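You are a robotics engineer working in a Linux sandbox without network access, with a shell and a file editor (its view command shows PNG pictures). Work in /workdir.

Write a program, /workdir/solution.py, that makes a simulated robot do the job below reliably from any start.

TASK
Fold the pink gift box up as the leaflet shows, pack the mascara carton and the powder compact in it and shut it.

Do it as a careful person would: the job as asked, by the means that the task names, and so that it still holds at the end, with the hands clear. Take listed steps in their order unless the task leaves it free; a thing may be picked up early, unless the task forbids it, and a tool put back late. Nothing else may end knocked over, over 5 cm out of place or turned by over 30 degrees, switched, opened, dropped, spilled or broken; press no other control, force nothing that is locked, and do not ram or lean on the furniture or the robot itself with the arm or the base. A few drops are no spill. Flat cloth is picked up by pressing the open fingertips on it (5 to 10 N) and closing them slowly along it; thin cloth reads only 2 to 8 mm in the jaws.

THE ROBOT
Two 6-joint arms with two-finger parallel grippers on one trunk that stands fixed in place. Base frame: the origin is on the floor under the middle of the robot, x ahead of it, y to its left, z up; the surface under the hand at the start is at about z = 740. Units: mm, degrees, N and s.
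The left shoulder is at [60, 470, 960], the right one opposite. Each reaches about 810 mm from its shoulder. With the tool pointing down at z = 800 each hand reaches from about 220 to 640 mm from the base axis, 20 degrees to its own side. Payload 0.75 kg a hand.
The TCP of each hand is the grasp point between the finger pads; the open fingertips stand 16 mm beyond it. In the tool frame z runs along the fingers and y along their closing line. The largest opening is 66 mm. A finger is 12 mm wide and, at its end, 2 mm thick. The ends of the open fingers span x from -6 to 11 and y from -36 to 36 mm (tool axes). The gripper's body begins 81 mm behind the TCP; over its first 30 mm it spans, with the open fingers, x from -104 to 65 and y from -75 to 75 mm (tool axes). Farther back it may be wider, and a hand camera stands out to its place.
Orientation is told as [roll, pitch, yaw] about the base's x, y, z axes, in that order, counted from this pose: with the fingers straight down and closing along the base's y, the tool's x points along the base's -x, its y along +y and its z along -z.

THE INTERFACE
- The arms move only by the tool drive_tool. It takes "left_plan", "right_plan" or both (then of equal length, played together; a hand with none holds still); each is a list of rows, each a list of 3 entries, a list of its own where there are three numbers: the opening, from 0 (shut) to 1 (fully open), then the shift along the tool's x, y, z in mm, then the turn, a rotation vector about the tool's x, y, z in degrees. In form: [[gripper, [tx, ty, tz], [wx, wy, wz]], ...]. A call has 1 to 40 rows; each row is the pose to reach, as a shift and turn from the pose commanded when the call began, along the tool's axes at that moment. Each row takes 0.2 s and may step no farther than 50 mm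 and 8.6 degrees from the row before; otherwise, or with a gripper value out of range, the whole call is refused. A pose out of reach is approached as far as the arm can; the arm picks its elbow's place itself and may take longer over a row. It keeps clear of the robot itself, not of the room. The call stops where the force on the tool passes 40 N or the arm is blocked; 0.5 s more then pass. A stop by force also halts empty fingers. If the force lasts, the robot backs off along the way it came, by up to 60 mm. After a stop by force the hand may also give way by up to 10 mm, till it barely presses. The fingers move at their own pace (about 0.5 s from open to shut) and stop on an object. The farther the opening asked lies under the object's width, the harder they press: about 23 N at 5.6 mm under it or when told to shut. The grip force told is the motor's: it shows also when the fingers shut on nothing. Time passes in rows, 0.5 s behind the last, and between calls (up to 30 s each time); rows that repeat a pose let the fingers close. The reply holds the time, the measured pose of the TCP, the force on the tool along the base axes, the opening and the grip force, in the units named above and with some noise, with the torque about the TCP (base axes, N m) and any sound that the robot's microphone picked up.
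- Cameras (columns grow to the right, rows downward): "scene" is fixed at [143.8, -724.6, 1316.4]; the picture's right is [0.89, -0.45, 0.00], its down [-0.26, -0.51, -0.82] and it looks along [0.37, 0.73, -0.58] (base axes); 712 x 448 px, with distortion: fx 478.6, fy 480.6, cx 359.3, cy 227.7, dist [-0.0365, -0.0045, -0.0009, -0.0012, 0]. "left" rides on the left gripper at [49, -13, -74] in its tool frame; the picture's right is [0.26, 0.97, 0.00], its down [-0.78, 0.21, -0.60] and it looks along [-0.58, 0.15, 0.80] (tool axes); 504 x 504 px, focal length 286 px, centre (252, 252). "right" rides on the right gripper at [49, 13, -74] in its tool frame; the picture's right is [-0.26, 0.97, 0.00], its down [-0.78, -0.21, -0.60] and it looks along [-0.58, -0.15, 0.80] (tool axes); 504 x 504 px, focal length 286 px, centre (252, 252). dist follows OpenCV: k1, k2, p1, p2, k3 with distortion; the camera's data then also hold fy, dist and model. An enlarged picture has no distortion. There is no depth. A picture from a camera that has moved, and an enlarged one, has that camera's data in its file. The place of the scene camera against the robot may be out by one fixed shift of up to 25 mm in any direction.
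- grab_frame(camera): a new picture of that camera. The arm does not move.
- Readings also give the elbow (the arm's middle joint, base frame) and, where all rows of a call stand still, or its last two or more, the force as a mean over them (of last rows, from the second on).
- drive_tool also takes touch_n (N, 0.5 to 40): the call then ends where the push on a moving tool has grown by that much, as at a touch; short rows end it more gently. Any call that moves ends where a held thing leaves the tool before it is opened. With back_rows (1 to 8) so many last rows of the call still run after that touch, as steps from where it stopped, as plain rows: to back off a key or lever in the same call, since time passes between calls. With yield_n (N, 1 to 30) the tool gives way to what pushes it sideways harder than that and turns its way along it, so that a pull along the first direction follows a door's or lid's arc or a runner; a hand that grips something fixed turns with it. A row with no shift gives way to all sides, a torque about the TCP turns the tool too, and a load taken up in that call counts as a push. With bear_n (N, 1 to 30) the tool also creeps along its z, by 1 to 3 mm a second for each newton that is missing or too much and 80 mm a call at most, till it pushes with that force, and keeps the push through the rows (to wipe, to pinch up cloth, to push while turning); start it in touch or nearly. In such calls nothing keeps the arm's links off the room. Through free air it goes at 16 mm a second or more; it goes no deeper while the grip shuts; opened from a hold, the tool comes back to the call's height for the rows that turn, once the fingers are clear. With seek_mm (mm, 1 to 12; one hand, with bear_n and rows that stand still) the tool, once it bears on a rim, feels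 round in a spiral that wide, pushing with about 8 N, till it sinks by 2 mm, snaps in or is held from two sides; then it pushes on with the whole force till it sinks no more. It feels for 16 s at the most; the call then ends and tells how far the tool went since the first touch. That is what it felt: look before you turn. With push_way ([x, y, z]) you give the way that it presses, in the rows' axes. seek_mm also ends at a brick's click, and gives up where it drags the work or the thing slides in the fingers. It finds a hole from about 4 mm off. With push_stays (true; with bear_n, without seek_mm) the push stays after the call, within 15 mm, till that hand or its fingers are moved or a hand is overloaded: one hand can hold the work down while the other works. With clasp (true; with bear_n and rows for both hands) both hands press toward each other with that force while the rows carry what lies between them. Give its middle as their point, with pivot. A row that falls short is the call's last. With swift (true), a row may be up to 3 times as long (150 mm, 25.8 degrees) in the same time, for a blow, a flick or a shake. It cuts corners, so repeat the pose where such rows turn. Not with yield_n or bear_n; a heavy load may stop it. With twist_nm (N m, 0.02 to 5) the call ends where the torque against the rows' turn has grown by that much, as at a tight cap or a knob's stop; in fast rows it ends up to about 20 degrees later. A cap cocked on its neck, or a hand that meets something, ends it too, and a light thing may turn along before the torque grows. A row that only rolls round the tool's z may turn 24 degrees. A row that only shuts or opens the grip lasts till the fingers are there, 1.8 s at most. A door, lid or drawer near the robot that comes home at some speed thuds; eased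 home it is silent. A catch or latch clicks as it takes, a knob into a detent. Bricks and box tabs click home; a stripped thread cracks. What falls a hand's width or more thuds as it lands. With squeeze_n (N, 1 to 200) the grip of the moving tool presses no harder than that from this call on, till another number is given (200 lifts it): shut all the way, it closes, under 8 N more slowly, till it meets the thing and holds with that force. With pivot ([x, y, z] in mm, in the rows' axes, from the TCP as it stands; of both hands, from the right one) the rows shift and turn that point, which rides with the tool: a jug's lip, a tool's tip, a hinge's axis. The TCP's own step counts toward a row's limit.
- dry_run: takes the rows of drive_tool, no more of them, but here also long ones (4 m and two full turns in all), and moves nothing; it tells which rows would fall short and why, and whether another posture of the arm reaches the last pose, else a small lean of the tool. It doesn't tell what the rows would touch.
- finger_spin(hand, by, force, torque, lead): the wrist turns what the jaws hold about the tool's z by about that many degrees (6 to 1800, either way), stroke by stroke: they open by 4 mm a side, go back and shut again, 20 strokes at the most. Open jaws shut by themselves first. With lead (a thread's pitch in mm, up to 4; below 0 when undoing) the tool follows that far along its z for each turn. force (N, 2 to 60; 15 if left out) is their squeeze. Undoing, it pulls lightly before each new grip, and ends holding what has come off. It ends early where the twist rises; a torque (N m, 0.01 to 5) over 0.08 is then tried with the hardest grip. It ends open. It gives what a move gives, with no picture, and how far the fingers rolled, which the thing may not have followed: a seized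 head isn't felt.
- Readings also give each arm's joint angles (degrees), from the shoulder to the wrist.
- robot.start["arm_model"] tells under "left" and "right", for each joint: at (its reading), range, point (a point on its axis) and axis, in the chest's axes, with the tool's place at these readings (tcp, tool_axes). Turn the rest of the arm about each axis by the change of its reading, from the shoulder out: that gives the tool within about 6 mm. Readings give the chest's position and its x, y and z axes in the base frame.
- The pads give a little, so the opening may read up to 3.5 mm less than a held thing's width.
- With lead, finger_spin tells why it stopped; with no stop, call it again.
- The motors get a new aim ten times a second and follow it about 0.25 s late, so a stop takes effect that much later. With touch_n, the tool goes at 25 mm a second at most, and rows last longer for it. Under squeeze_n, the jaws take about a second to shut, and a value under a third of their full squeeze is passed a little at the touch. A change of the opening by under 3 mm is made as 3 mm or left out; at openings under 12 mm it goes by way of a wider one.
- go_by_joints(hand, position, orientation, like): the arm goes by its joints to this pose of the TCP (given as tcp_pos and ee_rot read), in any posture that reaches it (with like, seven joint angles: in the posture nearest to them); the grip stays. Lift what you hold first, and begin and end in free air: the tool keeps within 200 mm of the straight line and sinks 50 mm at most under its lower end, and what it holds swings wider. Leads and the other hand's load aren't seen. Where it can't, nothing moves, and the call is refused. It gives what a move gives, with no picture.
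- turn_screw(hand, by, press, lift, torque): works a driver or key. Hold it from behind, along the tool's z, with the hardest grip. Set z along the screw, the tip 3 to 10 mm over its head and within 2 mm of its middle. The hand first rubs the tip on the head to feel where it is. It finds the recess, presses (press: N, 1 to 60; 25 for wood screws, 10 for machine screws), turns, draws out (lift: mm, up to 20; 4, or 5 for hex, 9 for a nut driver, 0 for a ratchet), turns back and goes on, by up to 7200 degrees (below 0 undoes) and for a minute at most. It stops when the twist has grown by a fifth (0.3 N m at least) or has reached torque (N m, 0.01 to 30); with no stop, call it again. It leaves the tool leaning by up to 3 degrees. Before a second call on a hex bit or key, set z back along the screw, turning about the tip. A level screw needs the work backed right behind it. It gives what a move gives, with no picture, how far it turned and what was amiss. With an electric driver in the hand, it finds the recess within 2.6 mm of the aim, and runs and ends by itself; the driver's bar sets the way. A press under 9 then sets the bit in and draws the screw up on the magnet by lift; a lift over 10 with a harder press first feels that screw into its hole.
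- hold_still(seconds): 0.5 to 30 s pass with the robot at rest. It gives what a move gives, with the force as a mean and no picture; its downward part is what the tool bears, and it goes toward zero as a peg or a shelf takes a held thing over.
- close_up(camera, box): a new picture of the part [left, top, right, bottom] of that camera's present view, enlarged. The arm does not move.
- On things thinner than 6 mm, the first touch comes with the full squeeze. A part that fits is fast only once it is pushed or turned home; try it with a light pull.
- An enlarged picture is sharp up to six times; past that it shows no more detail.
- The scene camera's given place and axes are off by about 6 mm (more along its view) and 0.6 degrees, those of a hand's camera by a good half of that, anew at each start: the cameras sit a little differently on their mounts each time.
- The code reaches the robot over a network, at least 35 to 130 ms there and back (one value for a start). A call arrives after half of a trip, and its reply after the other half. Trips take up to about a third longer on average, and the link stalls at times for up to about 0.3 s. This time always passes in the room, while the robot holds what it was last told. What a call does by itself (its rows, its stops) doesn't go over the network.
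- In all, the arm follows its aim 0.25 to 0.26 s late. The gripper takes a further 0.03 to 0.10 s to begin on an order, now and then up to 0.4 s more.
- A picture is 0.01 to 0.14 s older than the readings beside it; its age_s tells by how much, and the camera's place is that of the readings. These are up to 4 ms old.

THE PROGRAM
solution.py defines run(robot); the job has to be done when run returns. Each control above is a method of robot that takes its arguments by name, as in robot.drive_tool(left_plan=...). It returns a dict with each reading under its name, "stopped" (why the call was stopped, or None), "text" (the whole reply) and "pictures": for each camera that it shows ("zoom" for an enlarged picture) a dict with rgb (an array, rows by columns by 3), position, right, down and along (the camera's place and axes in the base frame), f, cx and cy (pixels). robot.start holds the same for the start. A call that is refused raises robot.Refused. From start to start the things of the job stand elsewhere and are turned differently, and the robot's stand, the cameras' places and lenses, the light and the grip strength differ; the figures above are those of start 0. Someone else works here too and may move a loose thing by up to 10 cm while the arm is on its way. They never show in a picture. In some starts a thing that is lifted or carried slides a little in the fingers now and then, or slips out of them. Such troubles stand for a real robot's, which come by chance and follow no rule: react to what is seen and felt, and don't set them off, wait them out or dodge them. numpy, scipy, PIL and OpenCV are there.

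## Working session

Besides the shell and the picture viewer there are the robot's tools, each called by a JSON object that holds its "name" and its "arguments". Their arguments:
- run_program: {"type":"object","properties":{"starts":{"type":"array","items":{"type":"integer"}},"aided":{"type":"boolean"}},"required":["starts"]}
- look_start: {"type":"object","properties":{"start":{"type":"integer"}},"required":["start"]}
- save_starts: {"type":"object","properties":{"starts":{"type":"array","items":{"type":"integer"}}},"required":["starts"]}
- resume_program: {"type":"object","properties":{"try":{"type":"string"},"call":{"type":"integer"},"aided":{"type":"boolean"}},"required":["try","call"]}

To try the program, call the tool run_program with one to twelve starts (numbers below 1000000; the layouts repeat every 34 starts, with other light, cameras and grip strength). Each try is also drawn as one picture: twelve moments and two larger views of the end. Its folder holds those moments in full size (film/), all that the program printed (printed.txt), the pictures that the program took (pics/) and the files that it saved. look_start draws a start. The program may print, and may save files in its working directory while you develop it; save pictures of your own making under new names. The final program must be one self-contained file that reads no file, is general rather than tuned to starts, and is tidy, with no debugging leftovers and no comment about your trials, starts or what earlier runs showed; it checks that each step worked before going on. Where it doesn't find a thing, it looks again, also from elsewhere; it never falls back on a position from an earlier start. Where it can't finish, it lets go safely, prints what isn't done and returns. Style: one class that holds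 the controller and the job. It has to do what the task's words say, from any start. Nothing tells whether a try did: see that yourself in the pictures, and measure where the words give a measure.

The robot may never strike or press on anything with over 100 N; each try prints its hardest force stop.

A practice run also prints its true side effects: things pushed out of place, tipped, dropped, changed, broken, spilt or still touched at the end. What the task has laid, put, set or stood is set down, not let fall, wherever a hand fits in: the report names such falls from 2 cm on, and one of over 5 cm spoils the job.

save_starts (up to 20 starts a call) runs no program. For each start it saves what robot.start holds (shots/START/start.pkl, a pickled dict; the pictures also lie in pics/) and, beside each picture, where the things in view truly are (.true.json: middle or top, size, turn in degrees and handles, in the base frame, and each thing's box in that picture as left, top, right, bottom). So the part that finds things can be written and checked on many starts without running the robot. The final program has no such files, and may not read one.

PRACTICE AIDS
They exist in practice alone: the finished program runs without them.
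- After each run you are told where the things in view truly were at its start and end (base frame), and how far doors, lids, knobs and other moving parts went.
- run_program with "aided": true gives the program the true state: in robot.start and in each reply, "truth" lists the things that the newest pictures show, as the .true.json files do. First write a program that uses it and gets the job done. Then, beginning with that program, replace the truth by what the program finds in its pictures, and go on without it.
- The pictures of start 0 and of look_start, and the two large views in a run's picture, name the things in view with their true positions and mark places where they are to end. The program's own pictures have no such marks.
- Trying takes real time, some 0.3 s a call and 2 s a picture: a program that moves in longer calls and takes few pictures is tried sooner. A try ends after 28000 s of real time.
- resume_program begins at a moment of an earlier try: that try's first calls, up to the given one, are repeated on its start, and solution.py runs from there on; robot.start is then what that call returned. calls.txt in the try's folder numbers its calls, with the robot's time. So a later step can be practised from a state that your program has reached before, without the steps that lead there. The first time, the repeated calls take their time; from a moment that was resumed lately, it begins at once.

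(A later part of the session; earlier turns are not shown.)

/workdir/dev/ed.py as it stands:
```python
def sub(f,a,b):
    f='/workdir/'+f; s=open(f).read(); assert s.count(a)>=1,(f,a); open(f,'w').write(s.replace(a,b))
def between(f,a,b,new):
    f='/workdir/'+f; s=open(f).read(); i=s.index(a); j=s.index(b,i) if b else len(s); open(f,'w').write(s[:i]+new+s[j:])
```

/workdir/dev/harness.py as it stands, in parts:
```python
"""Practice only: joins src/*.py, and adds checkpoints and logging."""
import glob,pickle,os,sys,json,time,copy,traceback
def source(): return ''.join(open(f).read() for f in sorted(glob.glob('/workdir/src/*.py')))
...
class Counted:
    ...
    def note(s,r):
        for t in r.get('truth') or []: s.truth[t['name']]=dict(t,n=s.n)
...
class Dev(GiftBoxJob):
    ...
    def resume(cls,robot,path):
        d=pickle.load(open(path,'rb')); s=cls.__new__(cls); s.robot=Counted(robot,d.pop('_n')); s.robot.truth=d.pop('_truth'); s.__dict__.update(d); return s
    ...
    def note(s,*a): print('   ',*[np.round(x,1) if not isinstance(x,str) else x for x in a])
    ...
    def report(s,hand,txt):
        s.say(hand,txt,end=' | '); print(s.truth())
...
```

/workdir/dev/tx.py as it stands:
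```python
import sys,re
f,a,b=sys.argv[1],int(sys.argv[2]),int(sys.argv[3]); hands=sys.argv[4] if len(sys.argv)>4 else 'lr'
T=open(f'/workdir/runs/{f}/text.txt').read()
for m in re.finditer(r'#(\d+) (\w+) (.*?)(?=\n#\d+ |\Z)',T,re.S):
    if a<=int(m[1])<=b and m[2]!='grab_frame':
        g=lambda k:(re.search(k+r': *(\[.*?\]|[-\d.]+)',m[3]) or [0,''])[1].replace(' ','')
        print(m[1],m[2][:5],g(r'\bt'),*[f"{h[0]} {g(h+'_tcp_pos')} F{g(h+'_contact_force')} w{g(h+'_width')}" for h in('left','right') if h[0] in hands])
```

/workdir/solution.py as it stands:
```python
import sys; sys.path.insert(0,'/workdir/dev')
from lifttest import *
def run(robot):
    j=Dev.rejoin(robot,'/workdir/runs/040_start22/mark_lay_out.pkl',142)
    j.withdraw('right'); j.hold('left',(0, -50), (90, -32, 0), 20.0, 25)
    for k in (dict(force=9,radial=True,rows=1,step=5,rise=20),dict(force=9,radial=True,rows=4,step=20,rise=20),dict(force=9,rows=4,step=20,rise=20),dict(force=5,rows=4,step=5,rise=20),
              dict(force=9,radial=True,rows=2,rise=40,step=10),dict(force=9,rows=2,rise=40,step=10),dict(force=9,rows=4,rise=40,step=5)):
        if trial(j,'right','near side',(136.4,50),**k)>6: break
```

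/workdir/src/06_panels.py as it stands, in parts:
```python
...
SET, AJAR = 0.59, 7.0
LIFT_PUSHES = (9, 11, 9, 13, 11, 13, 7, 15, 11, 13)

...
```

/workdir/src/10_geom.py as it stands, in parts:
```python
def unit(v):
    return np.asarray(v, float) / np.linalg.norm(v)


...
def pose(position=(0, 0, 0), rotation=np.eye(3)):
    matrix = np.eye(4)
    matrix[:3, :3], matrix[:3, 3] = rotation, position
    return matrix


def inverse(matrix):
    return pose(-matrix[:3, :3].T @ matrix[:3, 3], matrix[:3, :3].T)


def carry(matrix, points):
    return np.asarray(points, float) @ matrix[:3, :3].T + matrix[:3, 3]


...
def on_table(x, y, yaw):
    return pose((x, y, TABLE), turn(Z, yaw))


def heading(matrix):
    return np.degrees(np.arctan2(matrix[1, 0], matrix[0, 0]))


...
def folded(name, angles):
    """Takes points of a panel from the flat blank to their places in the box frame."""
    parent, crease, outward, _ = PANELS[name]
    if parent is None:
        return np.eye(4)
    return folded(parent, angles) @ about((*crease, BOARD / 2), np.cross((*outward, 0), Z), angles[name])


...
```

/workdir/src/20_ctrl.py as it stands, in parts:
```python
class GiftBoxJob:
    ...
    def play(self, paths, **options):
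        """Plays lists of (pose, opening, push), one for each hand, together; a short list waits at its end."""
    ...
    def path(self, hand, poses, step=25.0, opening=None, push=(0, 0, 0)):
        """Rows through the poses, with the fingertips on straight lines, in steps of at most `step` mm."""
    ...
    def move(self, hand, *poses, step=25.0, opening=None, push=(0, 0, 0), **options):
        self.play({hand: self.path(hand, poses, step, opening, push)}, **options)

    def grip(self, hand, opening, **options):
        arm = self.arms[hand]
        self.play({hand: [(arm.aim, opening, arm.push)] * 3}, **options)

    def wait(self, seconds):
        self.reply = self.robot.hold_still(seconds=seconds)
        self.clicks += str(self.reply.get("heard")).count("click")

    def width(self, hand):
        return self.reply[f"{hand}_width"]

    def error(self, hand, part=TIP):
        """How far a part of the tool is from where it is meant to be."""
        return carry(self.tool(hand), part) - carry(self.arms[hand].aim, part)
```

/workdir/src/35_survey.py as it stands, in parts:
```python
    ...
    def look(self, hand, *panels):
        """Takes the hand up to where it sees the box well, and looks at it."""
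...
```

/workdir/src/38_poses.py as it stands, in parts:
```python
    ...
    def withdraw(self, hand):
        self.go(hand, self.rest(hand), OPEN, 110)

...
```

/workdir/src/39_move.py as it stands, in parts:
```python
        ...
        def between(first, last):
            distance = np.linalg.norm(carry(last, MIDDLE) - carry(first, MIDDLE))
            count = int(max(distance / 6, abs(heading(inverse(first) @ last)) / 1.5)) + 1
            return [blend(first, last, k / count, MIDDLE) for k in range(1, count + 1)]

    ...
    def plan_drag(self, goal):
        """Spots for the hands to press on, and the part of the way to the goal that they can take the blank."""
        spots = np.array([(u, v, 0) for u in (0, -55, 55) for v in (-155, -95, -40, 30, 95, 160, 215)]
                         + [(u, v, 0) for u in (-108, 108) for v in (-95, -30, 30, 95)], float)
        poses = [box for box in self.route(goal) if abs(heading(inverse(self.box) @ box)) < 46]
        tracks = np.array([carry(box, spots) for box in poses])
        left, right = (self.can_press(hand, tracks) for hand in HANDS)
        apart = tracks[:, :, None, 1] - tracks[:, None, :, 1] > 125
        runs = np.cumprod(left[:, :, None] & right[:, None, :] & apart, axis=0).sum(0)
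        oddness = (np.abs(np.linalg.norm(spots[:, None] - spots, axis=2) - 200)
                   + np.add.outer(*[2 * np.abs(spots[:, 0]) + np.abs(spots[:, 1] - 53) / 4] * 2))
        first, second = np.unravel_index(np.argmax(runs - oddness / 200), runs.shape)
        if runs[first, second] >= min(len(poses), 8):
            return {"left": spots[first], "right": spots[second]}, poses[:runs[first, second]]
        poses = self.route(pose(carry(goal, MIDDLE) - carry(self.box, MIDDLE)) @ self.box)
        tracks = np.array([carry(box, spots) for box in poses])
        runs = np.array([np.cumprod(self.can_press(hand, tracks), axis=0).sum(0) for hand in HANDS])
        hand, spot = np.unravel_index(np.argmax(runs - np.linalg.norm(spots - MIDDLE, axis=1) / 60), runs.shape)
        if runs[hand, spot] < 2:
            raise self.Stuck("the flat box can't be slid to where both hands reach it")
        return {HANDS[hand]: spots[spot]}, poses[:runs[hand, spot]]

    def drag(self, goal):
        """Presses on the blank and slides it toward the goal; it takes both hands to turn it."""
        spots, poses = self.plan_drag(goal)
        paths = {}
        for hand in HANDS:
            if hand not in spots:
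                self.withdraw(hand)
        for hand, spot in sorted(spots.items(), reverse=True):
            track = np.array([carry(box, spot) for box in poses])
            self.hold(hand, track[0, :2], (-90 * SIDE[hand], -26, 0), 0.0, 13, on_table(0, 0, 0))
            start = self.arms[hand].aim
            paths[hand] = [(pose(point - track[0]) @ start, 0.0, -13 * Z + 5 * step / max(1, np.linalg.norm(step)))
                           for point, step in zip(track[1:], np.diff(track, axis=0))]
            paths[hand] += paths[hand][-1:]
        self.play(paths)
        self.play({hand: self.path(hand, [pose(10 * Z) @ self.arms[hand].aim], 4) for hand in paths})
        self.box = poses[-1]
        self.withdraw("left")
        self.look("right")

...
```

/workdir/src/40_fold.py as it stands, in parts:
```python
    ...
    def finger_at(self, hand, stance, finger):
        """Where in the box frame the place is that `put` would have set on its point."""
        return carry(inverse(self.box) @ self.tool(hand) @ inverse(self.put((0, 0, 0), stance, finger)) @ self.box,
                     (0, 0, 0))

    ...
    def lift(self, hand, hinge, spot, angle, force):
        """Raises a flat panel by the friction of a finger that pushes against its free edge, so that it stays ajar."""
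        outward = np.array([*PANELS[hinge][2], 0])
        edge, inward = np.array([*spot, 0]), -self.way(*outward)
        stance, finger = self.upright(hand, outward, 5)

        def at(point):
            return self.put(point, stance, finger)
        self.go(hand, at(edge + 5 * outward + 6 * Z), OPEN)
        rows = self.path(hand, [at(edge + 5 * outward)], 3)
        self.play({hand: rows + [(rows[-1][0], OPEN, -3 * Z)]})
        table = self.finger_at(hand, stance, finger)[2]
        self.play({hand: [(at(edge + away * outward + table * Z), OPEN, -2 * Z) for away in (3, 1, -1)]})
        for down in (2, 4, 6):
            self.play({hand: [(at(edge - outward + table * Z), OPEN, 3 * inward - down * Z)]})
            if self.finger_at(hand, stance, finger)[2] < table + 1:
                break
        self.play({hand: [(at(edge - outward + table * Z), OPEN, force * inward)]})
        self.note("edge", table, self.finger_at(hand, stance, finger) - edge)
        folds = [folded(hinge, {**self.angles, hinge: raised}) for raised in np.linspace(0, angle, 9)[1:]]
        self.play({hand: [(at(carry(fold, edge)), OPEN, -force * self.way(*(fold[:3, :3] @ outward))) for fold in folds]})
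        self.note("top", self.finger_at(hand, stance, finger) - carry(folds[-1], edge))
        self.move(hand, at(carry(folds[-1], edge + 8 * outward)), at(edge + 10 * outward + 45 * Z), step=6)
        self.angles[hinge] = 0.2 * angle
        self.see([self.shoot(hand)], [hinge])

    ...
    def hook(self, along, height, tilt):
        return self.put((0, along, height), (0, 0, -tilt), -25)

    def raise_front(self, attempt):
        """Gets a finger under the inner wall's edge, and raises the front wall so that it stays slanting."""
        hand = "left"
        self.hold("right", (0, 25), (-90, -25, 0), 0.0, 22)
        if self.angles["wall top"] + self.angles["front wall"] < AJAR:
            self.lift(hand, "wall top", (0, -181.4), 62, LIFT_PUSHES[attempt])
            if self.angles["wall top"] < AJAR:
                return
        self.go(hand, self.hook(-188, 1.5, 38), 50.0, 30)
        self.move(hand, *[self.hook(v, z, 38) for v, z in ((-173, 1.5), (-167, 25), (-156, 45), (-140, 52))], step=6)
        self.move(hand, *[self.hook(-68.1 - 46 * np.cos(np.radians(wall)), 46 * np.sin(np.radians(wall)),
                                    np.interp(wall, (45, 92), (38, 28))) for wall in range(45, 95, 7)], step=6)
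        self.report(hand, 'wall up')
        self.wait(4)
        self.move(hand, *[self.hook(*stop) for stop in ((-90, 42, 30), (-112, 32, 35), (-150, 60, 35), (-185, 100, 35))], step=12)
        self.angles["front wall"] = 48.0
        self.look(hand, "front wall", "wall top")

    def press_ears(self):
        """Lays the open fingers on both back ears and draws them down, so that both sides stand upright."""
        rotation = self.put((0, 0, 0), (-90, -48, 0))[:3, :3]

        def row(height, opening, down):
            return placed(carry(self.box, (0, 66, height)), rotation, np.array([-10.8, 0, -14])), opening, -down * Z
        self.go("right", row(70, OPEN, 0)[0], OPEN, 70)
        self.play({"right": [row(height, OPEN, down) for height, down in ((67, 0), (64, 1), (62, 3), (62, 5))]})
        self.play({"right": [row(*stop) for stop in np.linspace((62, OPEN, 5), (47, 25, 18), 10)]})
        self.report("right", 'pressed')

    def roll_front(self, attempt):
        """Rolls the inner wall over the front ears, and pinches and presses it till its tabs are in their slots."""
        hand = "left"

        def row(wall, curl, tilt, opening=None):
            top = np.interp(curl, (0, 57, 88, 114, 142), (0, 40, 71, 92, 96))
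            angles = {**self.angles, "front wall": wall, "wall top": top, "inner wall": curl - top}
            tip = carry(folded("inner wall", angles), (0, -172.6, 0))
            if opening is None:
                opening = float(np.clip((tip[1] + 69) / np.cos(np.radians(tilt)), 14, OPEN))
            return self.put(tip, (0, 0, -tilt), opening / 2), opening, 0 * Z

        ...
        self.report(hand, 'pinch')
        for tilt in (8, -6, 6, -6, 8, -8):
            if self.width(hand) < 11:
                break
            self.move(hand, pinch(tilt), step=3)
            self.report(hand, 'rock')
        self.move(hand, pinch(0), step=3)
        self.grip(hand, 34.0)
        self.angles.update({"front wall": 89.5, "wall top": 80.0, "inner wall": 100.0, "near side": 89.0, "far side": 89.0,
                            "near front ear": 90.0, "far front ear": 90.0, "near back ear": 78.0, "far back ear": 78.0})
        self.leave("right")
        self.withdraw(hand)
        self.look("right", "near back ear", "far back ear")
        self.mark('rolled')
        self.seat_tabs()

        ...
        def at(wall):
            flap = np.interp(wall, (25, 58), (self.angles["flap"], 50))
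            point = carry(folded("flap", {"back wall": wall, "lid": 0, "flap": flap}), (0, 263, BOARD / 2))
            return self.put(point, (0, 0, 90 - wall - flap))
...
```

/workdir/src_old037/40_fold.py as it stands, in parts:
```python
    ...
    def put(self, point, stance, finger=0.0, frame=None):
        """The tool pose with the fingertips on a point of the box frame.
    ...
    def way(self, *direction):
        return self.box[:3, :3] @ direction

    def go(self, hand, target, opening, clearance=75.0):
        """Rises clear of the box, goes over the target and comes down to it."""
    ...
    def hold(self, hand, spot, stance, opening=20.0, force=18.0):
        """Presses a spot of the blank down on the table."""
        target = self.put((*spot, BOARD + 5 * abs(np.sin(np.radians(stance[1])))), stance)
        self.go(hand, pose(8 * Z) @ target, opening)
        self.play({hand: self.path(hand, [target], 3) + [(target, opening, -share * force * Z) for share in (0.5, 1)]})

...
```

```bash
cd /workdir; for r in 030 031 032 033 034; do echo "--- $r"; grep -i "pressed\|over\|down\|pinch\|rock\|top\|click\|SOUND\|open\|rolled" runs/${r}_start31/printed.txt | cut -c1-200 | head -14; done; sed -n '/def roll_front/,/def seat/p' src_old037/40_fold.py | tail -22
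```

```text
--- 030
229 right over tip [-60.9  26.9  32.1] err [0.4 0.7 0.2] F [7.9 7.6 1.7] w 0.0
237 right over tip [58.9 27.5 32. ] err [-1.7  1.2  0.5] F [3.8 6.5 2.4] w 0.0
252 right pressed tip [-1.1 36.1 41.2] err [-1.1  1.9  3.8] F [ 4.9  5.2 20.2] w 30.8
== mark pressed call 254 t 348.3 real 78
267 left over tip [ -0.7 -56.   73.5] err [-0.7  1.5  1.7] F [ 2.1 -3.5  2.1] w 45.6
270 left over tip [ -0.4 -51.4  47.4] err [-0.4  0.7  1.1] F [ 3.  -4.2  2.1] w 48.8
== mark over call 272 t 377.9 real 111
273 left down tip [  0.2 -51.7  33.7] err [ 0.2 -0.3  0.9] F [ 6.3 -8.2  1.9] w 39.8
276 left down tip [  0.2 -56.1  23.6] err [ 0.2 -0.5  0.7] F [  6.9 -10.2   0.8] w 27.7
279 left down tip [ -1.  -61.8  24.1] err [-1. -0.  5.] F [-5.7  9.3 -3.2] w 14.4
282 left pinched tip [ -1.3 -62.2  24.1] err [-1.3 -0.4  5. ] F [-1.9  4.  -3.1] w 0.0
285 left open tip [ -1.  -62.9  24.3] err [-1.  -1.1  5.3] F [ 1.  -0.6 -3.9] w 26.1
== mark rolled call 286 t 386.3 real 122
--- 031
253 left over tip [-62.3 -27.4  33.4] err [ 0.4 -1.3  0.7] F [ 8.1 -8.   1.5] w 0.0
261 left over tip [ 60.5 -26.   33. ] err [-1.4  0.1  0.8] F [ 4.  -6.9  3. ] w 0.0
282 right pressed tip [-1.2 37.8 38.9] err [-1.2  3.5  1.5] F [ 2.6  3.4 25.9] w 25.7
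== mark pressed call 284 t 409.5 real 126
288 left over tip [ -1.3 -49.3  74.1] err [-1.3  1.9  5.4] F [ 5.3 -6.5  4.3] w 46.4
291 left over tip [ -0.8 -45.4  50. ] err [-0.8  2.7  7.4] F [-2.9  1.9  5.7] w 49.9
== mark over call 293 t 417.6 real 138
294 left down tip [ -1.2 -48.5  38. ] err [-1.2  1.6  6.7] F [ 6.4 -9.8  6.3] w 39.0
297 left down tip [ -2.4 -54.3  32.1] err [-2.4  1.3  9.2] F [  7.8 -12.    9.3] w 26.1
300 left down tip [ -2.7 -59.   30. ] err [-2.7  2.8 11. ] F [-4.9  7.7 -0.1] w 17.9
303 left pinched tip [ -2.9 -59.2  30. ] err [-2.9  2.6 11. ] F [-3.6  6.2  1.8] w 17.6
306 left open tip [ -3.  -59.1  30. ] err [-3.   2.7 11. ] F [-3.   7.6  0. ] w 25.7
== mark rolled call 307 t 425.6 real 154
--- 032
287 left over tip [ -1.7 -42.3  40.2] err [-1.7  1.1  5.1] F [-1.4  1.   4.9] w 56.9
STOP 289 stopped in row 11 (left hand): the held thing left the tool; the commanded pose is now the measured one
289 left down tip [ -3.  -55.8  22.2] err [0. 0. 0.] F [ 1.6 -3.1  0.1] w 23.0
== mark down call 291 t 420.1 real 92
292 left pinch tip [ -1.9 -54.6  38.8] err [-1.9  3.5 14.6] F [-5.2  7.2 -3.8] w 14.0
294 left rock 8 tip [ -2.3 -60.   31.2] err [-2.3  1.1  7. ] F [-7.7 11.  -6.8] w 12.1
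296 left rock -6 tip [ -3.5 -58.   39.3] err [-3.5  4.  15.1] F [  8.4 -11.4   1.4] w 8.2
299 left open tip [ -2.5 -61.   39.3] err [-3.5  4.  15.1] F [  7.5 -11.1   0. ] w 34.3
== mark rolled call 300 t 426.5 real 103
--- 033
334 right over tip [-14.2 199.5  23.3] err [-3.2 -0.9  4.3] F [-4.8 -2.4  4.7] w 65.9
362 right over tip [ 13.2 199.   19.5] err [ 2.2 -1.4  0.5] F [6.9 4.1 6.2] w 65.9
401 right over tip [ -1.7 211.   52. ] err [-1.7  2.8 -1.6] F [6.  7.9 2.5] w 65.9
--- 034
433 r over tip -54,26,24 err -0,2,-0 F 11,14,3 w 0 | fw=89.9 iw=100.6 lbe=159.6 lfe=89.6 llw=81.2 ls=88.8 rbe=77.7 rfe=89.6 rlw=95.7 rs=88.8 wt=79.8 box 385 92 180 
441 r over tip 51,25,24 err -2,1,-0 F 5,11,2 w 0 | lbe=94.8 rbe=155.3 box 385 92 180 
        self.report(pusher, 'over')
        self.play({pusher: [on_lid(90, lid) for lid in np.linspace(36, 58, 7)]})
        self.report(pusher, 'over'); self.zoom(carry(self.box, (0, 0, 60)), 300)
        self.mark('over')
        flap = self.angles["flap"]
        self.move(tucker, self.put((0, -115, 70), (90, -48, 0)), self.put((0, -110, 135), (90, -48, 0)), on_flap(58, flap, 14)[0], step=12)
        self.play({tucker: [on_flap(58, angle) for angle in np.linspace(flap - 15, 108, 16)]})
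        self.report(tucker, 'flap in'); self.zoom(carry(self.box, (0, 0, 60)), 300)
        lids = np.linspace(60, 74, 8)
        self.play({tucker: [on_flap(lid, 108) for lid in lids], pusher: [on_lid(90, lid) for lid in lids]})
        self.report(tucker, 'tucked'); self.zoom(carry(self.box, (0, 0, 60)), 300)
        self.mark('tucked')
        self.move(tucker, pose(self.way(0, -25, 15)) @ self.arms[tucker].aim, self.put((0, -75, 115), (90, -30, 0)), self.put((0, -40, 105), (90, -20, 0)), step=8)
        self.report(tucker, 'above')
        self.play({tucker: [(self.put((0, -42, z), (90, -20, 0)), 0.0, -down * Z) for z, down in np.linspace((98, 0), (60, 10), 10)]})
        self.report(tucker, 'home'); self.zoom(carry(self.box, (0, 0, 60)), 300)
        self.reply = self.robot.hold_still(seconds=5)
        self.move(pusher, pose(self.way(0, 30, 40)) @ self.arms[pusher].aim, step=8)
        self.move(tucker, pose(60 * Z) @ self.arms[tucker].aim, step=6)
        self.report(tucker, 'free')

    def seat_tabs(self, hand):
```

```bash
cd /workdir; ls runs/040_start31/pics | sed -n '1,400p' | awk -F_ '$1>=240 && $1<=272' | grep png | tr '\n' ' '; cat runs/032_start31/solution.py | head -50
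```

```text
242_left.png 243_scene.png 252_left.png 253_scene.png 263_left.png 264_scene.png 269_scene.png import sys; sys.path.insert(0,'/workdir/dev')
from harness import *
def run(robot):
    j=Dev.resume(robot,'/workdir/runs/031_start31/mark_pressed.pkl')
    j.roll_front('left'); h='left'
    z=carry(inverse(j.box)@j.tool(h),TIP)[2]
    at=lambda t,w: j.put((0,-68.1+w/2,z+2),(0,0,-t))
    j.play({h:[(at(0,20),0.0,0*Z)]*5}); j.report(h,'pinch'); print(j.reply['left_gripper_force'])
    for t in (8,-6,6,-6,4,0):
        w=j.reply['left_width']
        if w<11: break
        j.move(h,at(t,w),step=3); j.report(h,f'rock {t}')
    j.zoom(j.box[:3,3])
    j.grip(h,34); j.report(h,'open')
    j.mark('rolled')
```

```bash
cd /workdir; cat runs/032_start31/printed.txt | cut -c1-260; sed -n '/def roll_front/,/^    def [a-z_]*(self/p' src_old037/*.py | head -40; sed -n '/def seat_tabs/,$p' src_old037/40_fold.py; grep -i "heard" runs/03[2345]_start31/text.txt | cut -c1-200 | head; python3 dev/tx.py 040_start31 253 266 l
```

```text
287 left over tip [ -1.7 -42.3  40.2] err [-1.7  1.1  5.1] F [-1.4  1.   4.9] w 56.9
      fw=90.3 iw=17.3 lbe=79.5 lfe=89.8 ls=89.2 rbe=78.3 rfe=89.8 rs=89.1 wt=80.5 box [388.0, -40.0, 741.0] 180.0 tilt 0
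STOP 289 stopped in row 11 (left hand): the held thing left the tool; the commanded pose is now the measured one
289 left down tip [ -3.  -55.8  22.2] err [0. 0. 0.] F [ 1.6 -3.1  0.1] w 23.0
      fw=90.4 iw=60.5 lbe=78.5 lfe=90.0 ls=90.0 rbe=76.9 rfe=90.0 rs=90.0 wt=96.9 box [388.0, -40.0, 741.0] 180.0 tilt 0
== mark down call 291 t 420.1 real 92
292 left pinch tip [ -1.9 -54.6  38.8] err [-1.9  3.5 14.6] F [-5.2  7.2 -3.8] w 14.0
      bw=4.3 fw=89.1 iw=94.2 lbe=78.4 lfe=89.6 ls=89.3 lid=1.9 rbe=77.7 rfe=89.6 rs=89.4 wt=76.0 box [387.0, -43.0, 751.0] 180.0 tilt 6
32.0
294 left rock 8 tip [ -2.3 -60.   31.2] err [-2.3  1.1  7. ] F [-7.7 11.  -6.8] w 12.1
      bw=1.0 fw=89.6 iw=106.2 lbe=74.8 lfe=89.6 ls=89.4 lid=1.4 rbe=76.8 rfe=89.6 rs=89.4 wt=69.7 box [386.0, -43.0, 746.0] 180.0 tilt 3
296 left rock -6 tip [ -3.5 -58.   39.3] err [-3.5  4.  15.1] F [  8.4 -11.4   1.4] w 8.2
      bw=3.0 fw=89.7 iw=102.5 lbe=75.2 lfe=89.6 ls=88.9 lid=2.4 rbe=77.8 rfe=89.6 rs=88.9 wt=77.8 box [387.0, -46.0, 751.0] 180.0 tilt 5
299 left open tip [ -2.5 -61.   39.3] err [-3.5  4.  15.1] F [  7.5 -11.1   0. ] w 34.3
      fw=89.6 iw=101.2 lbe=75.1 lfe=89.6 ls=88.8 rbe=77.8 rfe=89.6 rs=88.8 wt=77.9 box [387.0, -45.0, 742.0] 180.0 tilt 0
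== mark rolled call 300 t 426.5 real 103
    def roll_front(self, hand, radius=51):
        """Rolls the inner wall over the front ears and pinches its tabs into the slots."""
        def row(wall, curl, tilt, opening=None):
            top = np.interp(curl, (0, 57, 88, 114, 142), (0, 40, 71, 92, 96))
            angles = {**self.angles, "front wall": wall, "wall top": top, "inner wall": curl - top}
            tip = carry(folded("inner wall", angles), (0, -121.6 - radius, 0))
            if opening is None:
                opening = float(np.clip((tip[1] + 69) / np.cos(np.radians(tilt)), 14, OPEN))
            return self.put(tip, (0, 0, -tilt), opening / 2), opening, 0 * Z

        curl = self.angles["wall top"] + self.angles["inner wall"]
        self.move(hand, row(35, curl, 45, 14)[0], opening=14, step=15)
        self.play({hand: [row(wall, np.interp(wall, (50, 88), (curl, 35)), np.interp(wall, (40, 88), (45, 30)), 14) for wall in np.linspace(38, 88, 12)]})
        self.play({hand: [row(89, curl, 25) for curl in range(40, 107, 6)]})
        self.report(hand, 'over')
        self.play({hand: [row(89, curl, np.interp(curl, (106, 160), (25, 0))) for curl in range(110, 161, 5)]})
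        self.report(hand, 'down'); self.zoom(self.box[:3, 3])
        self.mark('down')

    def press_ears(self, hand, lean=48):
    def seat_tabs(self, hand):
        top = self.put((0, -57, 59), (90, -15, 0))
        self.go(hand, pose(6 * Z) @ top, 0.0)
        self.play({hand: [(top, 0.0, -down * Z) for down in np.linspace(0, 24, 8)]})
        self.report(hand, 'top')
        self.reply = self.robot.hold_still(seconds=4)
        self.leave(hand)
        self.report(hand, 'left top')
runs/035_start31/text.txt:heard: click, click
253 drive 462.3 l [397.7,1.2,798.9] F[3.4,0.5,7.3] w55.8
255 drive 465.1 l [395.9,5.3,778.1] F[-6.0,8.6,3.0] w24.2
257 drive 466.7 l [395.8,10.1,780.3] F[2.9,0.5,-3.3] w8.6
259 drive 467.9 l [394.4,11.2,781.0] F[11.0,-18.8,-5.7] w8.6
260 drive 469.2 l [393.8,12.2,783.1] F[8.4,-13.0,-3.6] w33.9
261 drive 470.4 l [394.6,12.1,785.0] F[7.8,-11.4,-2.8] w33.5
262 drive 472.1 l [394.2,16.2,867.9] F[-0.7,1.4,-4.3] w33.5
263 drive 475.1 l [305.5,276.2,1013.0] F[5.8,-4.2,0.6] w65.5
264 drive 476.2 l [304.8,276.8,1012.8] F[4.8,-4.6,0.6] w65.5
265 drive 480.2 l [304.8,276.9,1012.8] F[5.6,-4.6,0.6] w65.5
```

```bash
cd /workdir; python3 - <<'EOF'
import sys; sys.path.insert(0,'dev')
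from ed import *
f='src/40_fold.py'
between(f,"        folds = [folded(hinge, {**self.angles, hinge: raised}) for raised in np.linspace(0, angle, 9)","        self.note(\"top\"",'''        folds = [folded(hinge, {**self.angles, hinge: angle * share ** 2}) for share in np.linspace(0, 1, 25)[1:]]
        self.play({hand: [(at(carry(fold, edge)), OPEN, -force * self.way(*unit(outward + fold[:3, :3] @ outward)))
                          for fold in folds]})
''')
sub('src/06_panels.py',"LIFT_PUSHES = (9, 11, 9, 13, 11, 13, 7, 15, 11, 13)","LIFT_PUSHES = (8, 10, 7, 11, 9, 13, 6, 15, 10, 12)")
between(f,"        self.go(hand, self.hook(-188","        self.look(hand, \"front wall\"",'''        arc = [self.hook(-66.6 - radius * np.cos(np.radians(wall)), 1.5 + radius * np.sin(np.radians(wall)), 38)
               for wall, radius in np.linspace((0, 106), (100, 88), 21)]
        self.go(hand, self.hook(-188, 1.5, 38), 50.0, 30)
        self.move(hand, *arc, step=6)
        self.report(hand, 'wall up')
        self.wait(4)
        self.move(hand, *arc[:7:-2], self.hook(-190, 70, 38), step=15)
        self.angles["front wall"] = 48.0
''')
between(f,"        def row(wall, curl, tilt","        self.angles.update({\"front wall\": 89.5",'''        def row(wall, curl, tilt, opening=None):
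            top = np.interp(curl, (0, 57, 88, 114, 142), (0, 40, 71, 92, 96))
            angles = {**self.angles, "front wall": wall, "wall top": top, "inner wall": curl - top}
            tip = carry(folded("inner wall", angles), (0, -121.6 - np.interp(curl, (60, 160), (40, 53)), 0))
            if opening is None:
                opening = float(np.clip((tip[1] + 69) / np.cos(np.radians(tilt)), 14, OPEN))
            return self.put(tip, (0, 0, -tilt), opening / 2), opening, 0 * Z

        def pinch(tilt, height=24):
            return self.put((0, -68.1 + self.width(hand) / 2, height), (0, 0, -tilt))
        self.press_ears()
        curl = self.angles["wall top"] + self.angles["inner wall"]
        first = row(35, curl, 45, 14)[0]
        self.go(hand, pose(self.way(0, -20, 0)) @ first, 14.0, 110)
        self.move(hand, first, step=10)
        self.play({hand: [row(wall, np.interp(wall, (50, 88), (curl, 35)), np.interp(wall, (40, 88), (45, 30)), 14)
                          for wall in np.linspace(38, 88, 12)]})
        self.play({hand: [row(89, curl, 25) for curl in range(40, 107, 6)]})
        self.report(hand, 'over')
        self.play({hand: [row(89, curl, np.interp(curl, (106, 160), (25, 0))) for curl in range(110, 161, 5)]})
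        self.report(hand, 'down')
        self.play({hand: [(pinch(0), 0.0, 0 * Z)] * 5})
        self.report(hand, 'pinch')
        for tilt in (8, -6, 6, -6, 8, -8):
            if self.width(hand) < 11:
                break
            self.move(hand, pinch(tilt), step=3)
            self.report(hand, 'rock')
        self.move(hand, pinch(-3), step=3)
        self.report(hand, 'back')
        self.play({hand: [(pinch(-3, height), 0.0, -down * Z) for height, down in np.linspace((24, 5), (10, 18), 10)]},
                  squeeze_n=10)
        self.report(hand, 'slid')
        self.wait(3)
        self.play({hand: [(pinch(0, 14), 0.0, 0 * Z)] * 2})
        self.grip(hand, 34.0, squeeze_n=200)
        self.report(hand, 'open')
''')
# drag
f='src/39_move.py'
between(f,"        oddness = (","        first, second",'''        oddness = (np.abs(np.linalg.norm(spots[:, None] - spots, axis=2) - 310)
                   + np.add.outer(*[np.abs(spots[:, 0]) + np.abs(spots[:, 1] - 53) / 4] * 2))
''')
sub(f,"        if runs[first, second] >= min(len(poses), 8):","        if abs(heading(inverse(self.box) @ goal)) > 1.8 and runs[first, second] >= min(len(poses), 8):")
between(f,"        paths = {}\n        for hand in HANDS:","        self.box = poses[-1]",'''        tracks = {hand: np.array([carry(box, spot) for box in poses]) for hand, spot in spots.items()}
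        steps = {hand: np.diff(track, axis=0) for hand, track in tracks.items()}
        longest = np.max([np.linalg.norm(step, axis=1, keepdims=True) for step in steps.values()], axis=0) + 0.01
        paths = {}
        for hand in HANDS:
            if hand not in spots:
                self.withdraw(hand)
        for hand, track in sorted(tracks.items(), reverse=True):
            self.hold(hand, track[0, :2], (-90 * SIDE[hand], -26, 0), 0.0, 10, on_table(0, 0, 0))
            shares = steps[hand] / longest
            downs = np.maximum(5, 13 * np.linalg.norm(shares, axis=1))
            paths[hand] = [(pose(point - track[0]) @ self.arms[hand].aim, 0.0, down * (0.5 * share - Z))
                           for point, share, down in zip(track[1:], shares, downs)]
        starts = {hand: self.error(hand) for hand in paths}
        self.play(paths)
        for _ in range(3):
            lags = {hand: (starts[hand] - self.error(hand)) * (1, 1, 0) for hand in paths}
            if max(np.linalg.norm(lag) for lag in lags.values()) > 1.5:
                self.play({hand: [(self.arms[hand].aim, 0.0, self.arms[hand].push + lag)] * 2 for hand, lag in lags.items()})
        self.play({hand: [(self.arms[hand].aim, 0.0, 0 * Z)] + self.path(hand, [pose(10 * Z) @ self.arms[hand].aim], 4)
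                   for hand in paths})
''')
EOF
cat > solution.py <<'EOF'
import sys; sys.path.insert(0,'/workdir/dev')
from harness import *
def run(robot):
    j=Dev.resume(robot,'/workdir/runs/040_start12/mark_fold_ears.pkl'); j.steps(3,3)
EOF
```

```text
(no output)
```

{"name": "resume_program", "arguments": {"try": "040_start12", "call": 433, "aided": true}}

```text
start 12: the program ran to its end; ended at 898 s after 12 calls; force stops 0; side effects: giftbox is still touched; picture: runs/044_start12/film.png
truly, at the start (base frame, mm): pink gift box middle [432.0, -116.0, 741.0], turned -14.0 degrees; mascara carton middle [589.0, 249.0, 749.0], turned -123.0 degrees; pink gift box inside top [432.0, -115.0, 743.0], turned -14.0 degrees; powder compact middle [307.0, 116.0, 749.0], turned 120.0 degrees; pink gift box front wall middle [409.0, -208.0, 741.0], turned to -0.0 degrees (shut 90.0, open 0.0); pink gift box wall top middle [401.0, -238.0, 741.0], turned to -0.0 degrees (shut 90.0, open 0.0); pink gift box left side middle [326.0, -90.0, 741.0], turned to -0.0 degrees (shut 90.0, open 0.0); pink gift box left front ear middle [303.0, -180.0, 741.0], turned to -0.0 degrees (shut 90.0, open 0.0); pink gift box inner wall middle [394.0, -267.0, 741.0], turned to -0.0 degrees (shut 90.0, open 0.0); pink gift box back wall middle [454.0, -25.0, 741.0], turned to -0.0 degrees (shut 90.0, open 0.0); pink gift box right side middle [538.0, -143.0, 741.0], turned to -0.0 degrees (shut 90.0, open 0.0); pink gift box right front ear middle [515.0, -233.0, 741.0], turned to -0.0 degrees (shut 90.0, open 0.0); pink gift box left back ear middle [348.0, 0.0, 741.0], turned to 0.0 degrees (shut 90.0, open 0.0); pink gift box right back ear middle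 [560.0, -53.0, 741.0], turned to 0.0 degrees (shut 90.0, open 0.0); pink gift box lid middle [476.0, 61.0, 741.0], turned to -0.0 degrees (shut 90.0, open 0.0); pink gift box left lid wing middle [382.0, 88.0, 741.0], turned to 0.0 degrees (shut 90.0, open 0.0)
truly, at the end (base frame, mm): pink gift box middle [391.0, -45.0, 741.0], turned 180.0 degrees; mascara carton middle [589.0, 249.0, 749.0], turned -123.0 degrees; pink gift box inside top [391.0, -47.0, 743.0], turned 180.0 degrees; powder compact middle [315.0, 228.0, 749.0], turned 115.0 degrees; pink gift box back wall middle [391.0, -139.0, 741.0], turned to 0.0 degrees (shut 90.0, open 0.0); pink gift box inner wall middle [392.0, 111.0, 742.0], turned to -0.0 degrees (shut 90.0, open 0.0); pink gift box left back ear middle [455.0, -109.0, 778.0], turned to 88.3 degrees (shut 90.0, open 0.0); pink gift box wall top middle [392.0, 80.0, 742.0], turned to 0.0 degrees (shut 90.0, open 0.0); pink gift box right back ear middle [328.0, -110.0, 777.0], turned to 86.2 degrees (shut 90.0, open 0.0); pink gift box front wall middle [392.0, 49.0, 742.0], turned to -0.0 degrees (shut 90.0, open 0.0); pink gift box left side middle [483.0, -45.0, 767.0], turned to 68.5 degrees (shut 90.0, open 0.0); pink gift box right side middle [301.0, -45.0, 768.0], turned to 70.7 degrees (shut 90.0, open 0.0); pink gift box left front ear middle [456.0, 19.0, 778.0], turned to 88.1 degrees (shut 90.0, open 0.0); pink gift box right front ear middle [329.0, 20.0, 777.0], turned to 87.2 degrees (shut 90.0, open 0.0); pink gift box lid middle [391.0, -228.0, 741.0], turned to -0.0 degrees (shut 90.0, open 0.0); pink gift box left lid wing middle [488.0, -232.0, 742.0], turned to 0.1 degrees (shut 90.0, open 0.0)
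truly, parts that move: pink gift box front wall turns from 90 (shut) to 0 (open) degrees: -0 at the start, -0 to 0.1 on the way, -0 at the end; pink gift box wall top turns from 90 (shut) to 0 (open) degrees: -0 at the start, -0 to 0.1 on the way, 0 at the end; pink gift box left side turns from 90 (shut) to 0 (open) degrees: -0 at the start, -0 to 131.8 on the way, 68.5 at the end; pink gift box left front ear turns from 90 (shut) to 0 (open) degrees: -0 at the start, -0 to 150.6 on the way, 88.1 at the end; pink gift box inner wall turns from 90 (shut) to 0 (open) degrees: -0 at the start, -0 to -0 on the way, -0 at the end; pink gift box back wall turns from 90 (shut) to 0 (open) degrees: -0 at the start, -0.1 to -0 on the way, 0 at the end; pink gift box right side turns from 90 (shut) to 0 (open) degrees: -0 at the start, -0 to 132.6 on the way, 70.7 at the end; pink gift box right front ear turns from 90 (shut) to 0 (open) degrees: -0 at the start, -0 to 149.2 on the way, 87.2 at the end
FAILED AttributeError("'function' object has no attribute 'deepcopy'")
```

```bash
cd /workdir; cat runs/044*/log.txt | cut -c1-170
```

```text
    edge -0.2 [-1.  14.7  7.4]
    top [4.8 5.6 0.3]
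0, in steps
    if first<=k<=last: getattr(s,st.__name__)(); s.mark(st.__name__)
                       ~~~~~~~~~~~~~~~~~~~~~~^^
  File "job", line 1373, in fold_front
  File "job", line 860, in insist
  File "job", line 1194, in raise_front
  File "job", line 1128, in lift
  File "/workdir/dev/harness.py", line 59, in see
    txt=s.truth(); s.dump('see',pictures=pictures,panels=panels,prior=prior,since=n,est=(s.box.copy(),dict(s.angles)))
                   ~~~~~~^^^^^^^^^^^^^^^^^^^^^^^^^^^^^^^^^^^^^^^^^^^^^^^^^^^^^^^^^^^^^^^^^^^^^^^^^^^^^^^^^^^^^^^^^^^^^
  File "/workdir/dev/harness.py", line 48, in dump
    pickle.dump(dict(d,truth=copy.deepcopy(s.robot.truth),off=s.off,warmth=s.warmth,mounts={h:s.arms[h].mount for h in HANDS},n=s.robot.n),open(f'{kind}_{s.robot.n:04d}.p
                             ^^^^^^^^^^^^^
AttributeError: 'function' object has no attribute 'deepcopy'
```

```bash
cd /workdir; sed -i 's/copy.deepcopy/deepcopy/; s/^import glob,pickle,os,sys,json,time,copy,traceback/import glob,pickle,os,sys,json,time,traceback\nfrom copy import deepcopy/' dev/harness.py; python3 dev/tx.py 044_start12 434 445 l; echo; python3 dev/tx.py 040_start12 434 443 l
```

```text
434 drive 883.2 l [394.7,107.8,839.6] F[-5.8,6.5,0.7] w65.6
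435 drive 884.8 l [393.4,107.7,768.9] F[-0.7,0.7,3.9] w65.6
436 drive 885.9 l [392.9,108.6,760.6] F[-3.5,2.1,5.2] w65.3
437 drive 887.1 l [395.8,104.0,762.0] F[-5.3,6.2,2.0] w65.6
438 drive 887.9 l [397.1,102.0,763.5] F[-1.9,6.5,-2.3] w65.9
439 drive 888.6 l [395.3,97.6,764.0] F[5.4,-5.3,12.9] w65.3
440 drive 889.4 l [395.1,97.8,764.0] F[7.5,-7.3,13.4] w64.6
441 drive 890.2 l [395.9,88.7,769.5] F[-0.3,0.8,-4.3] w65.6
442 drive 895.5 l [389.5,66.8,815.4] F[-6.0,7.8,0.9] w65.6
443 drive 898.0 l [395.3,112.0,805.5] F[7.4,-7.2,-3.9] w65.6

434 drive 883.2 l [394.8,107.9,839.4] F[-6.6,6.8,0.7] w65.6
435 drive 884.8 l [393.4,107.7,768.9] F[0.4,0.9,2.6] w65.6
436 drive 885.9 l [392.6,108.7,760.5] F[0.0,0.4,5.5] w65.6
437 drive 887.1 l [396.4,103.4,761.6] F[-5.7,6.5,2.5] w65.6
438 drive 887.9 l [396.3,102.0,761.8] F[-4.2,7.5,-2.6] w65.9
439 drive 888.6 l [395.6,102.2,760.6] F[5.5,-2.7,12.3] w65.9
440 drive 889.4 l [395.5,101.7,761.3] F[-0.8,10.0,-5.2] w65.9
441 drive 891.7 l [394.9,76.6,808.6] F[-6.3,13.1,4.4] w65.9
442 drive 894.1 l [395.4,113.3,806.5] F[6.7,-7.7,-3.2] w65.6
```

```bash
cd /workdir; python3 - <<'EOF'
import sys; sys.path.insert(0,'dev')
from ed import *
f='src/40_fold.py'
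between(f,"        self.go(hand, at(edge + 5 * outward + 6 * Z), OPEN)","        self.note(\"edge\"",'''        above = at(edge + 5 * outward + 7 * Z)
        self.go(hand, above, OPEN)
        for down in (5, 8, 11):
            rows = self.path(hand, [above, at(edge + 5 * outward)], 3)
            self.play({hand: rows + [(rows[-1][0], OPEN, -down * Z)]})
            table = self.finger_at(hand, stance, finger)[2] * Z
            self.play({hand: [(at(edge + away * outward + table), OPEN, share * inward - down * Z)
                              for away, share in ((4, 1), (2, 2), (0, 3), (-1, 4), (-1, 5))]})
            if self.finger_at(hand, stance, finger)[2] < table[2] + 1.3:
                break
        self.play({hand: [(at(edge - outward + table), OPEN, force * inward - share * down * Z) for share in (1, 0.6, 0.2)]})
''')
sub(f,'self.note("edge", table,','self.note("edge", down, table[2],')
EOF
```

```text
(no output)
```

{"name": "resume_program", "arguments": {"try": "040_start12", "call": 433, "aided": true}}

```text
start 12: the program ran to its end; ended at 1027 s after 83 calls; force stops 1, the hardest at 40 N; side effects: none; picture: runs/045_start12/film.png
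truly, at the start (base frame, mm): pink gift box middle [432.0, -116.0, 741.0], turned -14.0 degrees; mascara carton middle [589.0, 249.0, 749.0], turned -123.0 degrees; pink gift box inside top [432.0, -115.0, 743.0], turned -14.0 degrees; powder compact middle [307.0, 116.0, 749.0], turned 120.0 degrees; pink gift box front wall middle [409.0, -208.0, 741.0], turned to -0.0 degrees (shut 90.0, open 0.0); pink gift box wall top middle [401.0, -238.0, 741.0], turned to -0.0 degrees (shut 90.0, open 0.0); pink gift box left side middle [326.0, -90.0, 741.0], turned to -0.0 degrees (shut 90.0, open 0.0); pink gift box left front ear middle [303.0, -180.0, 741.0], turned to -0.0 degrees (shut 90.0, open 0.0); pink gift box inner wall middle [394.0, -267.0, 741.0], turned to -0.0 degrees (shut 90.0, open 0.0); pink gift box back wall middle [454.0, -25.0, 741.0], turned to -0.0 degrees (shut 90.0, open 0.0); pink gift box right side middle [538.0, -143.0, 741.0], turned to -0.0 degrees (shut 90.0, open 0.0); pink gift box right front ear middle [515.0, -233.0, 741.0], turned to -0.0 degrees (shut 90.0, open 0.0); pink gift box left back ear middle [348.0, 0.0, 741.0], turned to 0.0 degrees (shut 90.0, open 0.0); pink gift box right back ear middle [560.0, -53.0, 741.0], turned to 0.0 degrees (shut 90.0, open 0.0); pink gift box lid middle [476.0, 61.0, 741.0], turned to -0.0 degrees (shut 90.0, open 0.0); pink gift box left lid wing middle [382.0, 88.0, 741.0], turned to 0.0 degrees (shut 90.0, open 0.0)
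truly, at the end (base frame, mm): pink gift box middle [402.0, -58.0, 742.0], turned 175.0 degrees; mascara carton middle [589.0, 249.0, 749.0], turned -123.0 degrees; pink gift box inside top [402.0, -60.0, 743.0], turned 175.0 degrees; powder compact middle [315.0, 228.0, 749.0], turned 115.0 degrees; pink gift box right back ear middle [336.0, -126.0, 774.0], turned to 70.4 degrees (shut 90.0, open 0.0); pink gift box left back ear middle [456.0, -130.0, 775.0], turned to 82.0 degrees (shut 90.0, open 0.0); pink gift box back wall middle [394.0, -152.0, 742.0], turned to 0.0 degrees (shut 90.0, open 0.0); pink gift box right side middle [315.0, -51.0, 769.0], turned to 77.5 degrees (shut 90.0, open 0.0); pink gift box lid middle [387.0, -241.0, 742.0], turned to -0.0 degrees (shut 90.0, open 0.0); pink gift box right lid wing middle [289.0, -236.0, 742.0], turned to 0.2 degrees (shut 90.0, open 0.0); pink gift box inner wall middle [409.0, 17.0, 802.0], turned to 65.4 degrees (shut 90.0, open 0.0); pink gift box right front ear middle [349.0, 11.0, 775.0], turned to 87.2 degrees (shut 90.0, open 0.0); pink gift box left side middle [490.0, -66.0, 768.0], turned to 76.9 degrees (shut 90.0, open 0.0); pink gift box lid flap middle [380.0, -325.0, 742.0], turned to 1.2 degrees (shut 90.0, open 0.0); pink gift box left lid wing middle [484.0, -252.0, 742.0], turned to 0.1 degrees (shut 90.0, open 0.0); pink gift box left front ear middle [466.0, 1.0, 775.0], turned to 88.1 degrees (shut 90.0, open 0.0)
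truly, parts that move: pink gift box front wall turns from 90 (shut) to 0 (open) degrees: -0 at the start, -0 to 90.3 on the way, 51.7 at the end; pink gift box wall top turns from 90 (shut) to 0 (open) degrees: -0 at the start, -0 to 72.1 on the way, 39.1 at the end; pink gift box left side turns from 90 (shut) to 0 (open) degrees: -0 at the start, -0 to 92 on the way, 76.9 at the end; pink gift box left front ear turns from 90 (shut) to 0 (open) degrees: -0 at the start, -0 to 90.8 on the way, 88.1 at the end; pink gift box inner wall turns from 90 (shut) to 0 (open) degrees: -0 at the start, -0 to 111.8 on the way, 65.4 at the end; pink gift box back wall turns from 90 (shut) to 0 (open) degrees: -0 at the start, -0 to 2.6 on the way, 0 at the end; pink gift box right side turns from 90 (shut) to 0 (open) degrees: -0 at the start, -0 to 92 on the way, 77.5 at the end; pink gift box right front ear turns from 90 (shut) to 0 (open) degrees: -0 at the start, -0 to 89.8 on the way, 87.2 at the end
FAILED Stuck("the inner wall's tabs aren't in their slots")
```

```bash
cd /workdir; cat runs/045*/log.txt | cut -c1-170
```

```text
    edge 5 -0.3 [1.6 1.2 0.2]
    top [4.5 4.7 0.9]
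442 see l wt~13 | wt=13 box 392,-45,180 d=1,2,0.2 
446 l wall up tip -1,-33,107 err -1,-1,3 F 5,-7,3 w 50 | fw=84 iw=8 wt=26 box 392,-45,180 d=1,2,0.2 
453 see l fw~48 wt~15 | fw=46 iw=3 wt=15 box 392,-45,180 d=1,-0,0.2 
== mark wall call 453 t 920.9 real 46
459 r pressed tip -2,39,38 err -2,5,0 F 0,2,24 w 26 | fbe=84 fs=92 nbe=82 ns=91 box 393,-47,180 d=-0,2,0.2 
465 l over tip -3,-42,49 err -3,3,12 F 1,-5,9 w 51 | ffe=90 fw=90 iw=18 nfe=90 wt=70 box 393,-47,180 d=-0,2,0.2 
467 l down tip -1,-53,21 err -1,3,7 F 6,-9,3 w 27 | iw=83 wt=72 box 393,-47,180 d=-0,2,0.2 
469 l pinch tip -2,-60,23 err -2,-5,-1 F 1,-5,0 w 8 | fbe=86 iw=111 nbe=83 wt=69 box 393,-48,180 d=-0,3,0.2 tilt 1
471 l back tip -1,-60,26 err -1,4,2 F 4,-5,-2 w 8 | bw=3 box 393,-48,180 d=-0,3,0.2 tilt 3
473 l slid tip 3,-62,7 err 3,2,-3 F -7,12,14 w 10 | bw=0 fbe=83 nbe=81 box 392,-47,180 d=1,2,0.2 
477 l open tip 0,-62,15 err 0,2,1 F -6,12,-3 w 34 | bw=2 fbe=84 fw=89 iw=101 wt=64 box 392,-46,180 d=1,1,0.2 tilt 2
485 see r nbe~78 fbe~62 | bw=0 fbe=79 fs=77 flap=1 iw=65 nbe=71 nfe=87 ns=78 box 395,-50,180 d=-6,-1,-1.6 
  (true box taken)
== mark rolled call 485 t 970.0 real 104
489 l top tip 0,-54,67 err 0,3,8 F -4,6,28 w 0 | fw=52 iw=73 nfe=90 wt=37 box 394,-50,180 d=1,0,0.0 
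496 r pressed tip 2,40,34 err 2,6,-4 F 4,3,24 w 24 | fbe=72 ffe=88 fs=92 fw=48 iw=70 nbe=65 nfe=88 ns=92 wt=39 box 395,-49,180 d=0,-1,0.0 
503 l over tip -6,-42,67 err -6,4,30 F 8,-18,27 w 53 | fbe=81 fw=50 iw=73 nbe=70 wt=48 box 401,-58,176 d=-6,8,-4.0 
STOP 505 stopped in row 7 (left hand): the force on the tool passed its limit at 40 N (the readings are from after the stop); the commanded pose is now the measured one
the inner wall's tabs aren't in their slots: stopped in row 7 (left hand): the force on the tool passed its limit at 40 N (the readings are from after the stop); the comm
516 see r  | fbe=82 fs=77 iw=65 nfe=87 ns=78 box 402,-58,175 d=0,2,-0.2 
Traceback (most recent call last):
  File "/workdir/dev/harness.py", line 81, in steps
    if first<=k<=last: getattr(s,st.__name__)(); s.mark(st.__name__)
                       ~~~~~~~~~~~~~~~~~~~~~~^^
  File "job", line 1377, in fold_front
  File "job", line 866, in insist
harness.GiftBoxJob.Stuck: the inner wall's tabs aren't in their slots
```

```bash
cd /workdir; python3 - <<'EOF'
import sys; sys.path.insert(0,'dev')
from ed import *
f='src/40_fold.py'
sub(f,'''        self.report("right", 'pressed')
''','''        self.report("right", 'pressed')
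        self.wait(3)
        lowest = self.error("right")[2]
        for down in range(15, -7, -2):
            self.play({"right": [row(47 + max(0, -down), 25, max(0, down))]})
            if self.error("right")[2] + max(0, -down) > lowest + 2.2:
                break
        self.report("right", f'eased {down}')
''')
between(f,"        first = row(35, curl, 45, 14)[0]","        self.report(hand, 'over')\n        self.play({hand: [row(89, curl, np.interp",'''        if curl < 70:
            rows = [row(wall, np.interp(wall, (50, 88), (curl, 35)), np.interp(wall, (40, 88), (45, 30)), 14)
                    for wall in np.linspace(35, 88, 13)]
        else:
            rows = [(self.put(carry(folded("front wall", {"front wall": wall}), (0, -106, 0)), (0, 0, -25), -OPEN / 2),
                     OPEN, 0 * Z) for wall in np.linspace(30, 89, 13)]
        self.go(hand, pose(self.way(0, -20, 0)) @ rows[0][0], rows[0][1], 110)
        self.move(hand, rows[0][0], step=10)
        self.play({hand: rows + [row(89, curl, 25) for curl in range(40 if curl < 70 else 88, 107, 6)]})
''')
EOF
cat > solution.py <<'EOF'
import sys; sys.path.insert(0,'/workdir/dev')
from harness import *
def run(robot):
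    j=Dev.resume(robot,'/workdir/runs/045_start12/mark_wall.pkl'); j.steps(3,3)
EOF
```

```text
(no output)
```

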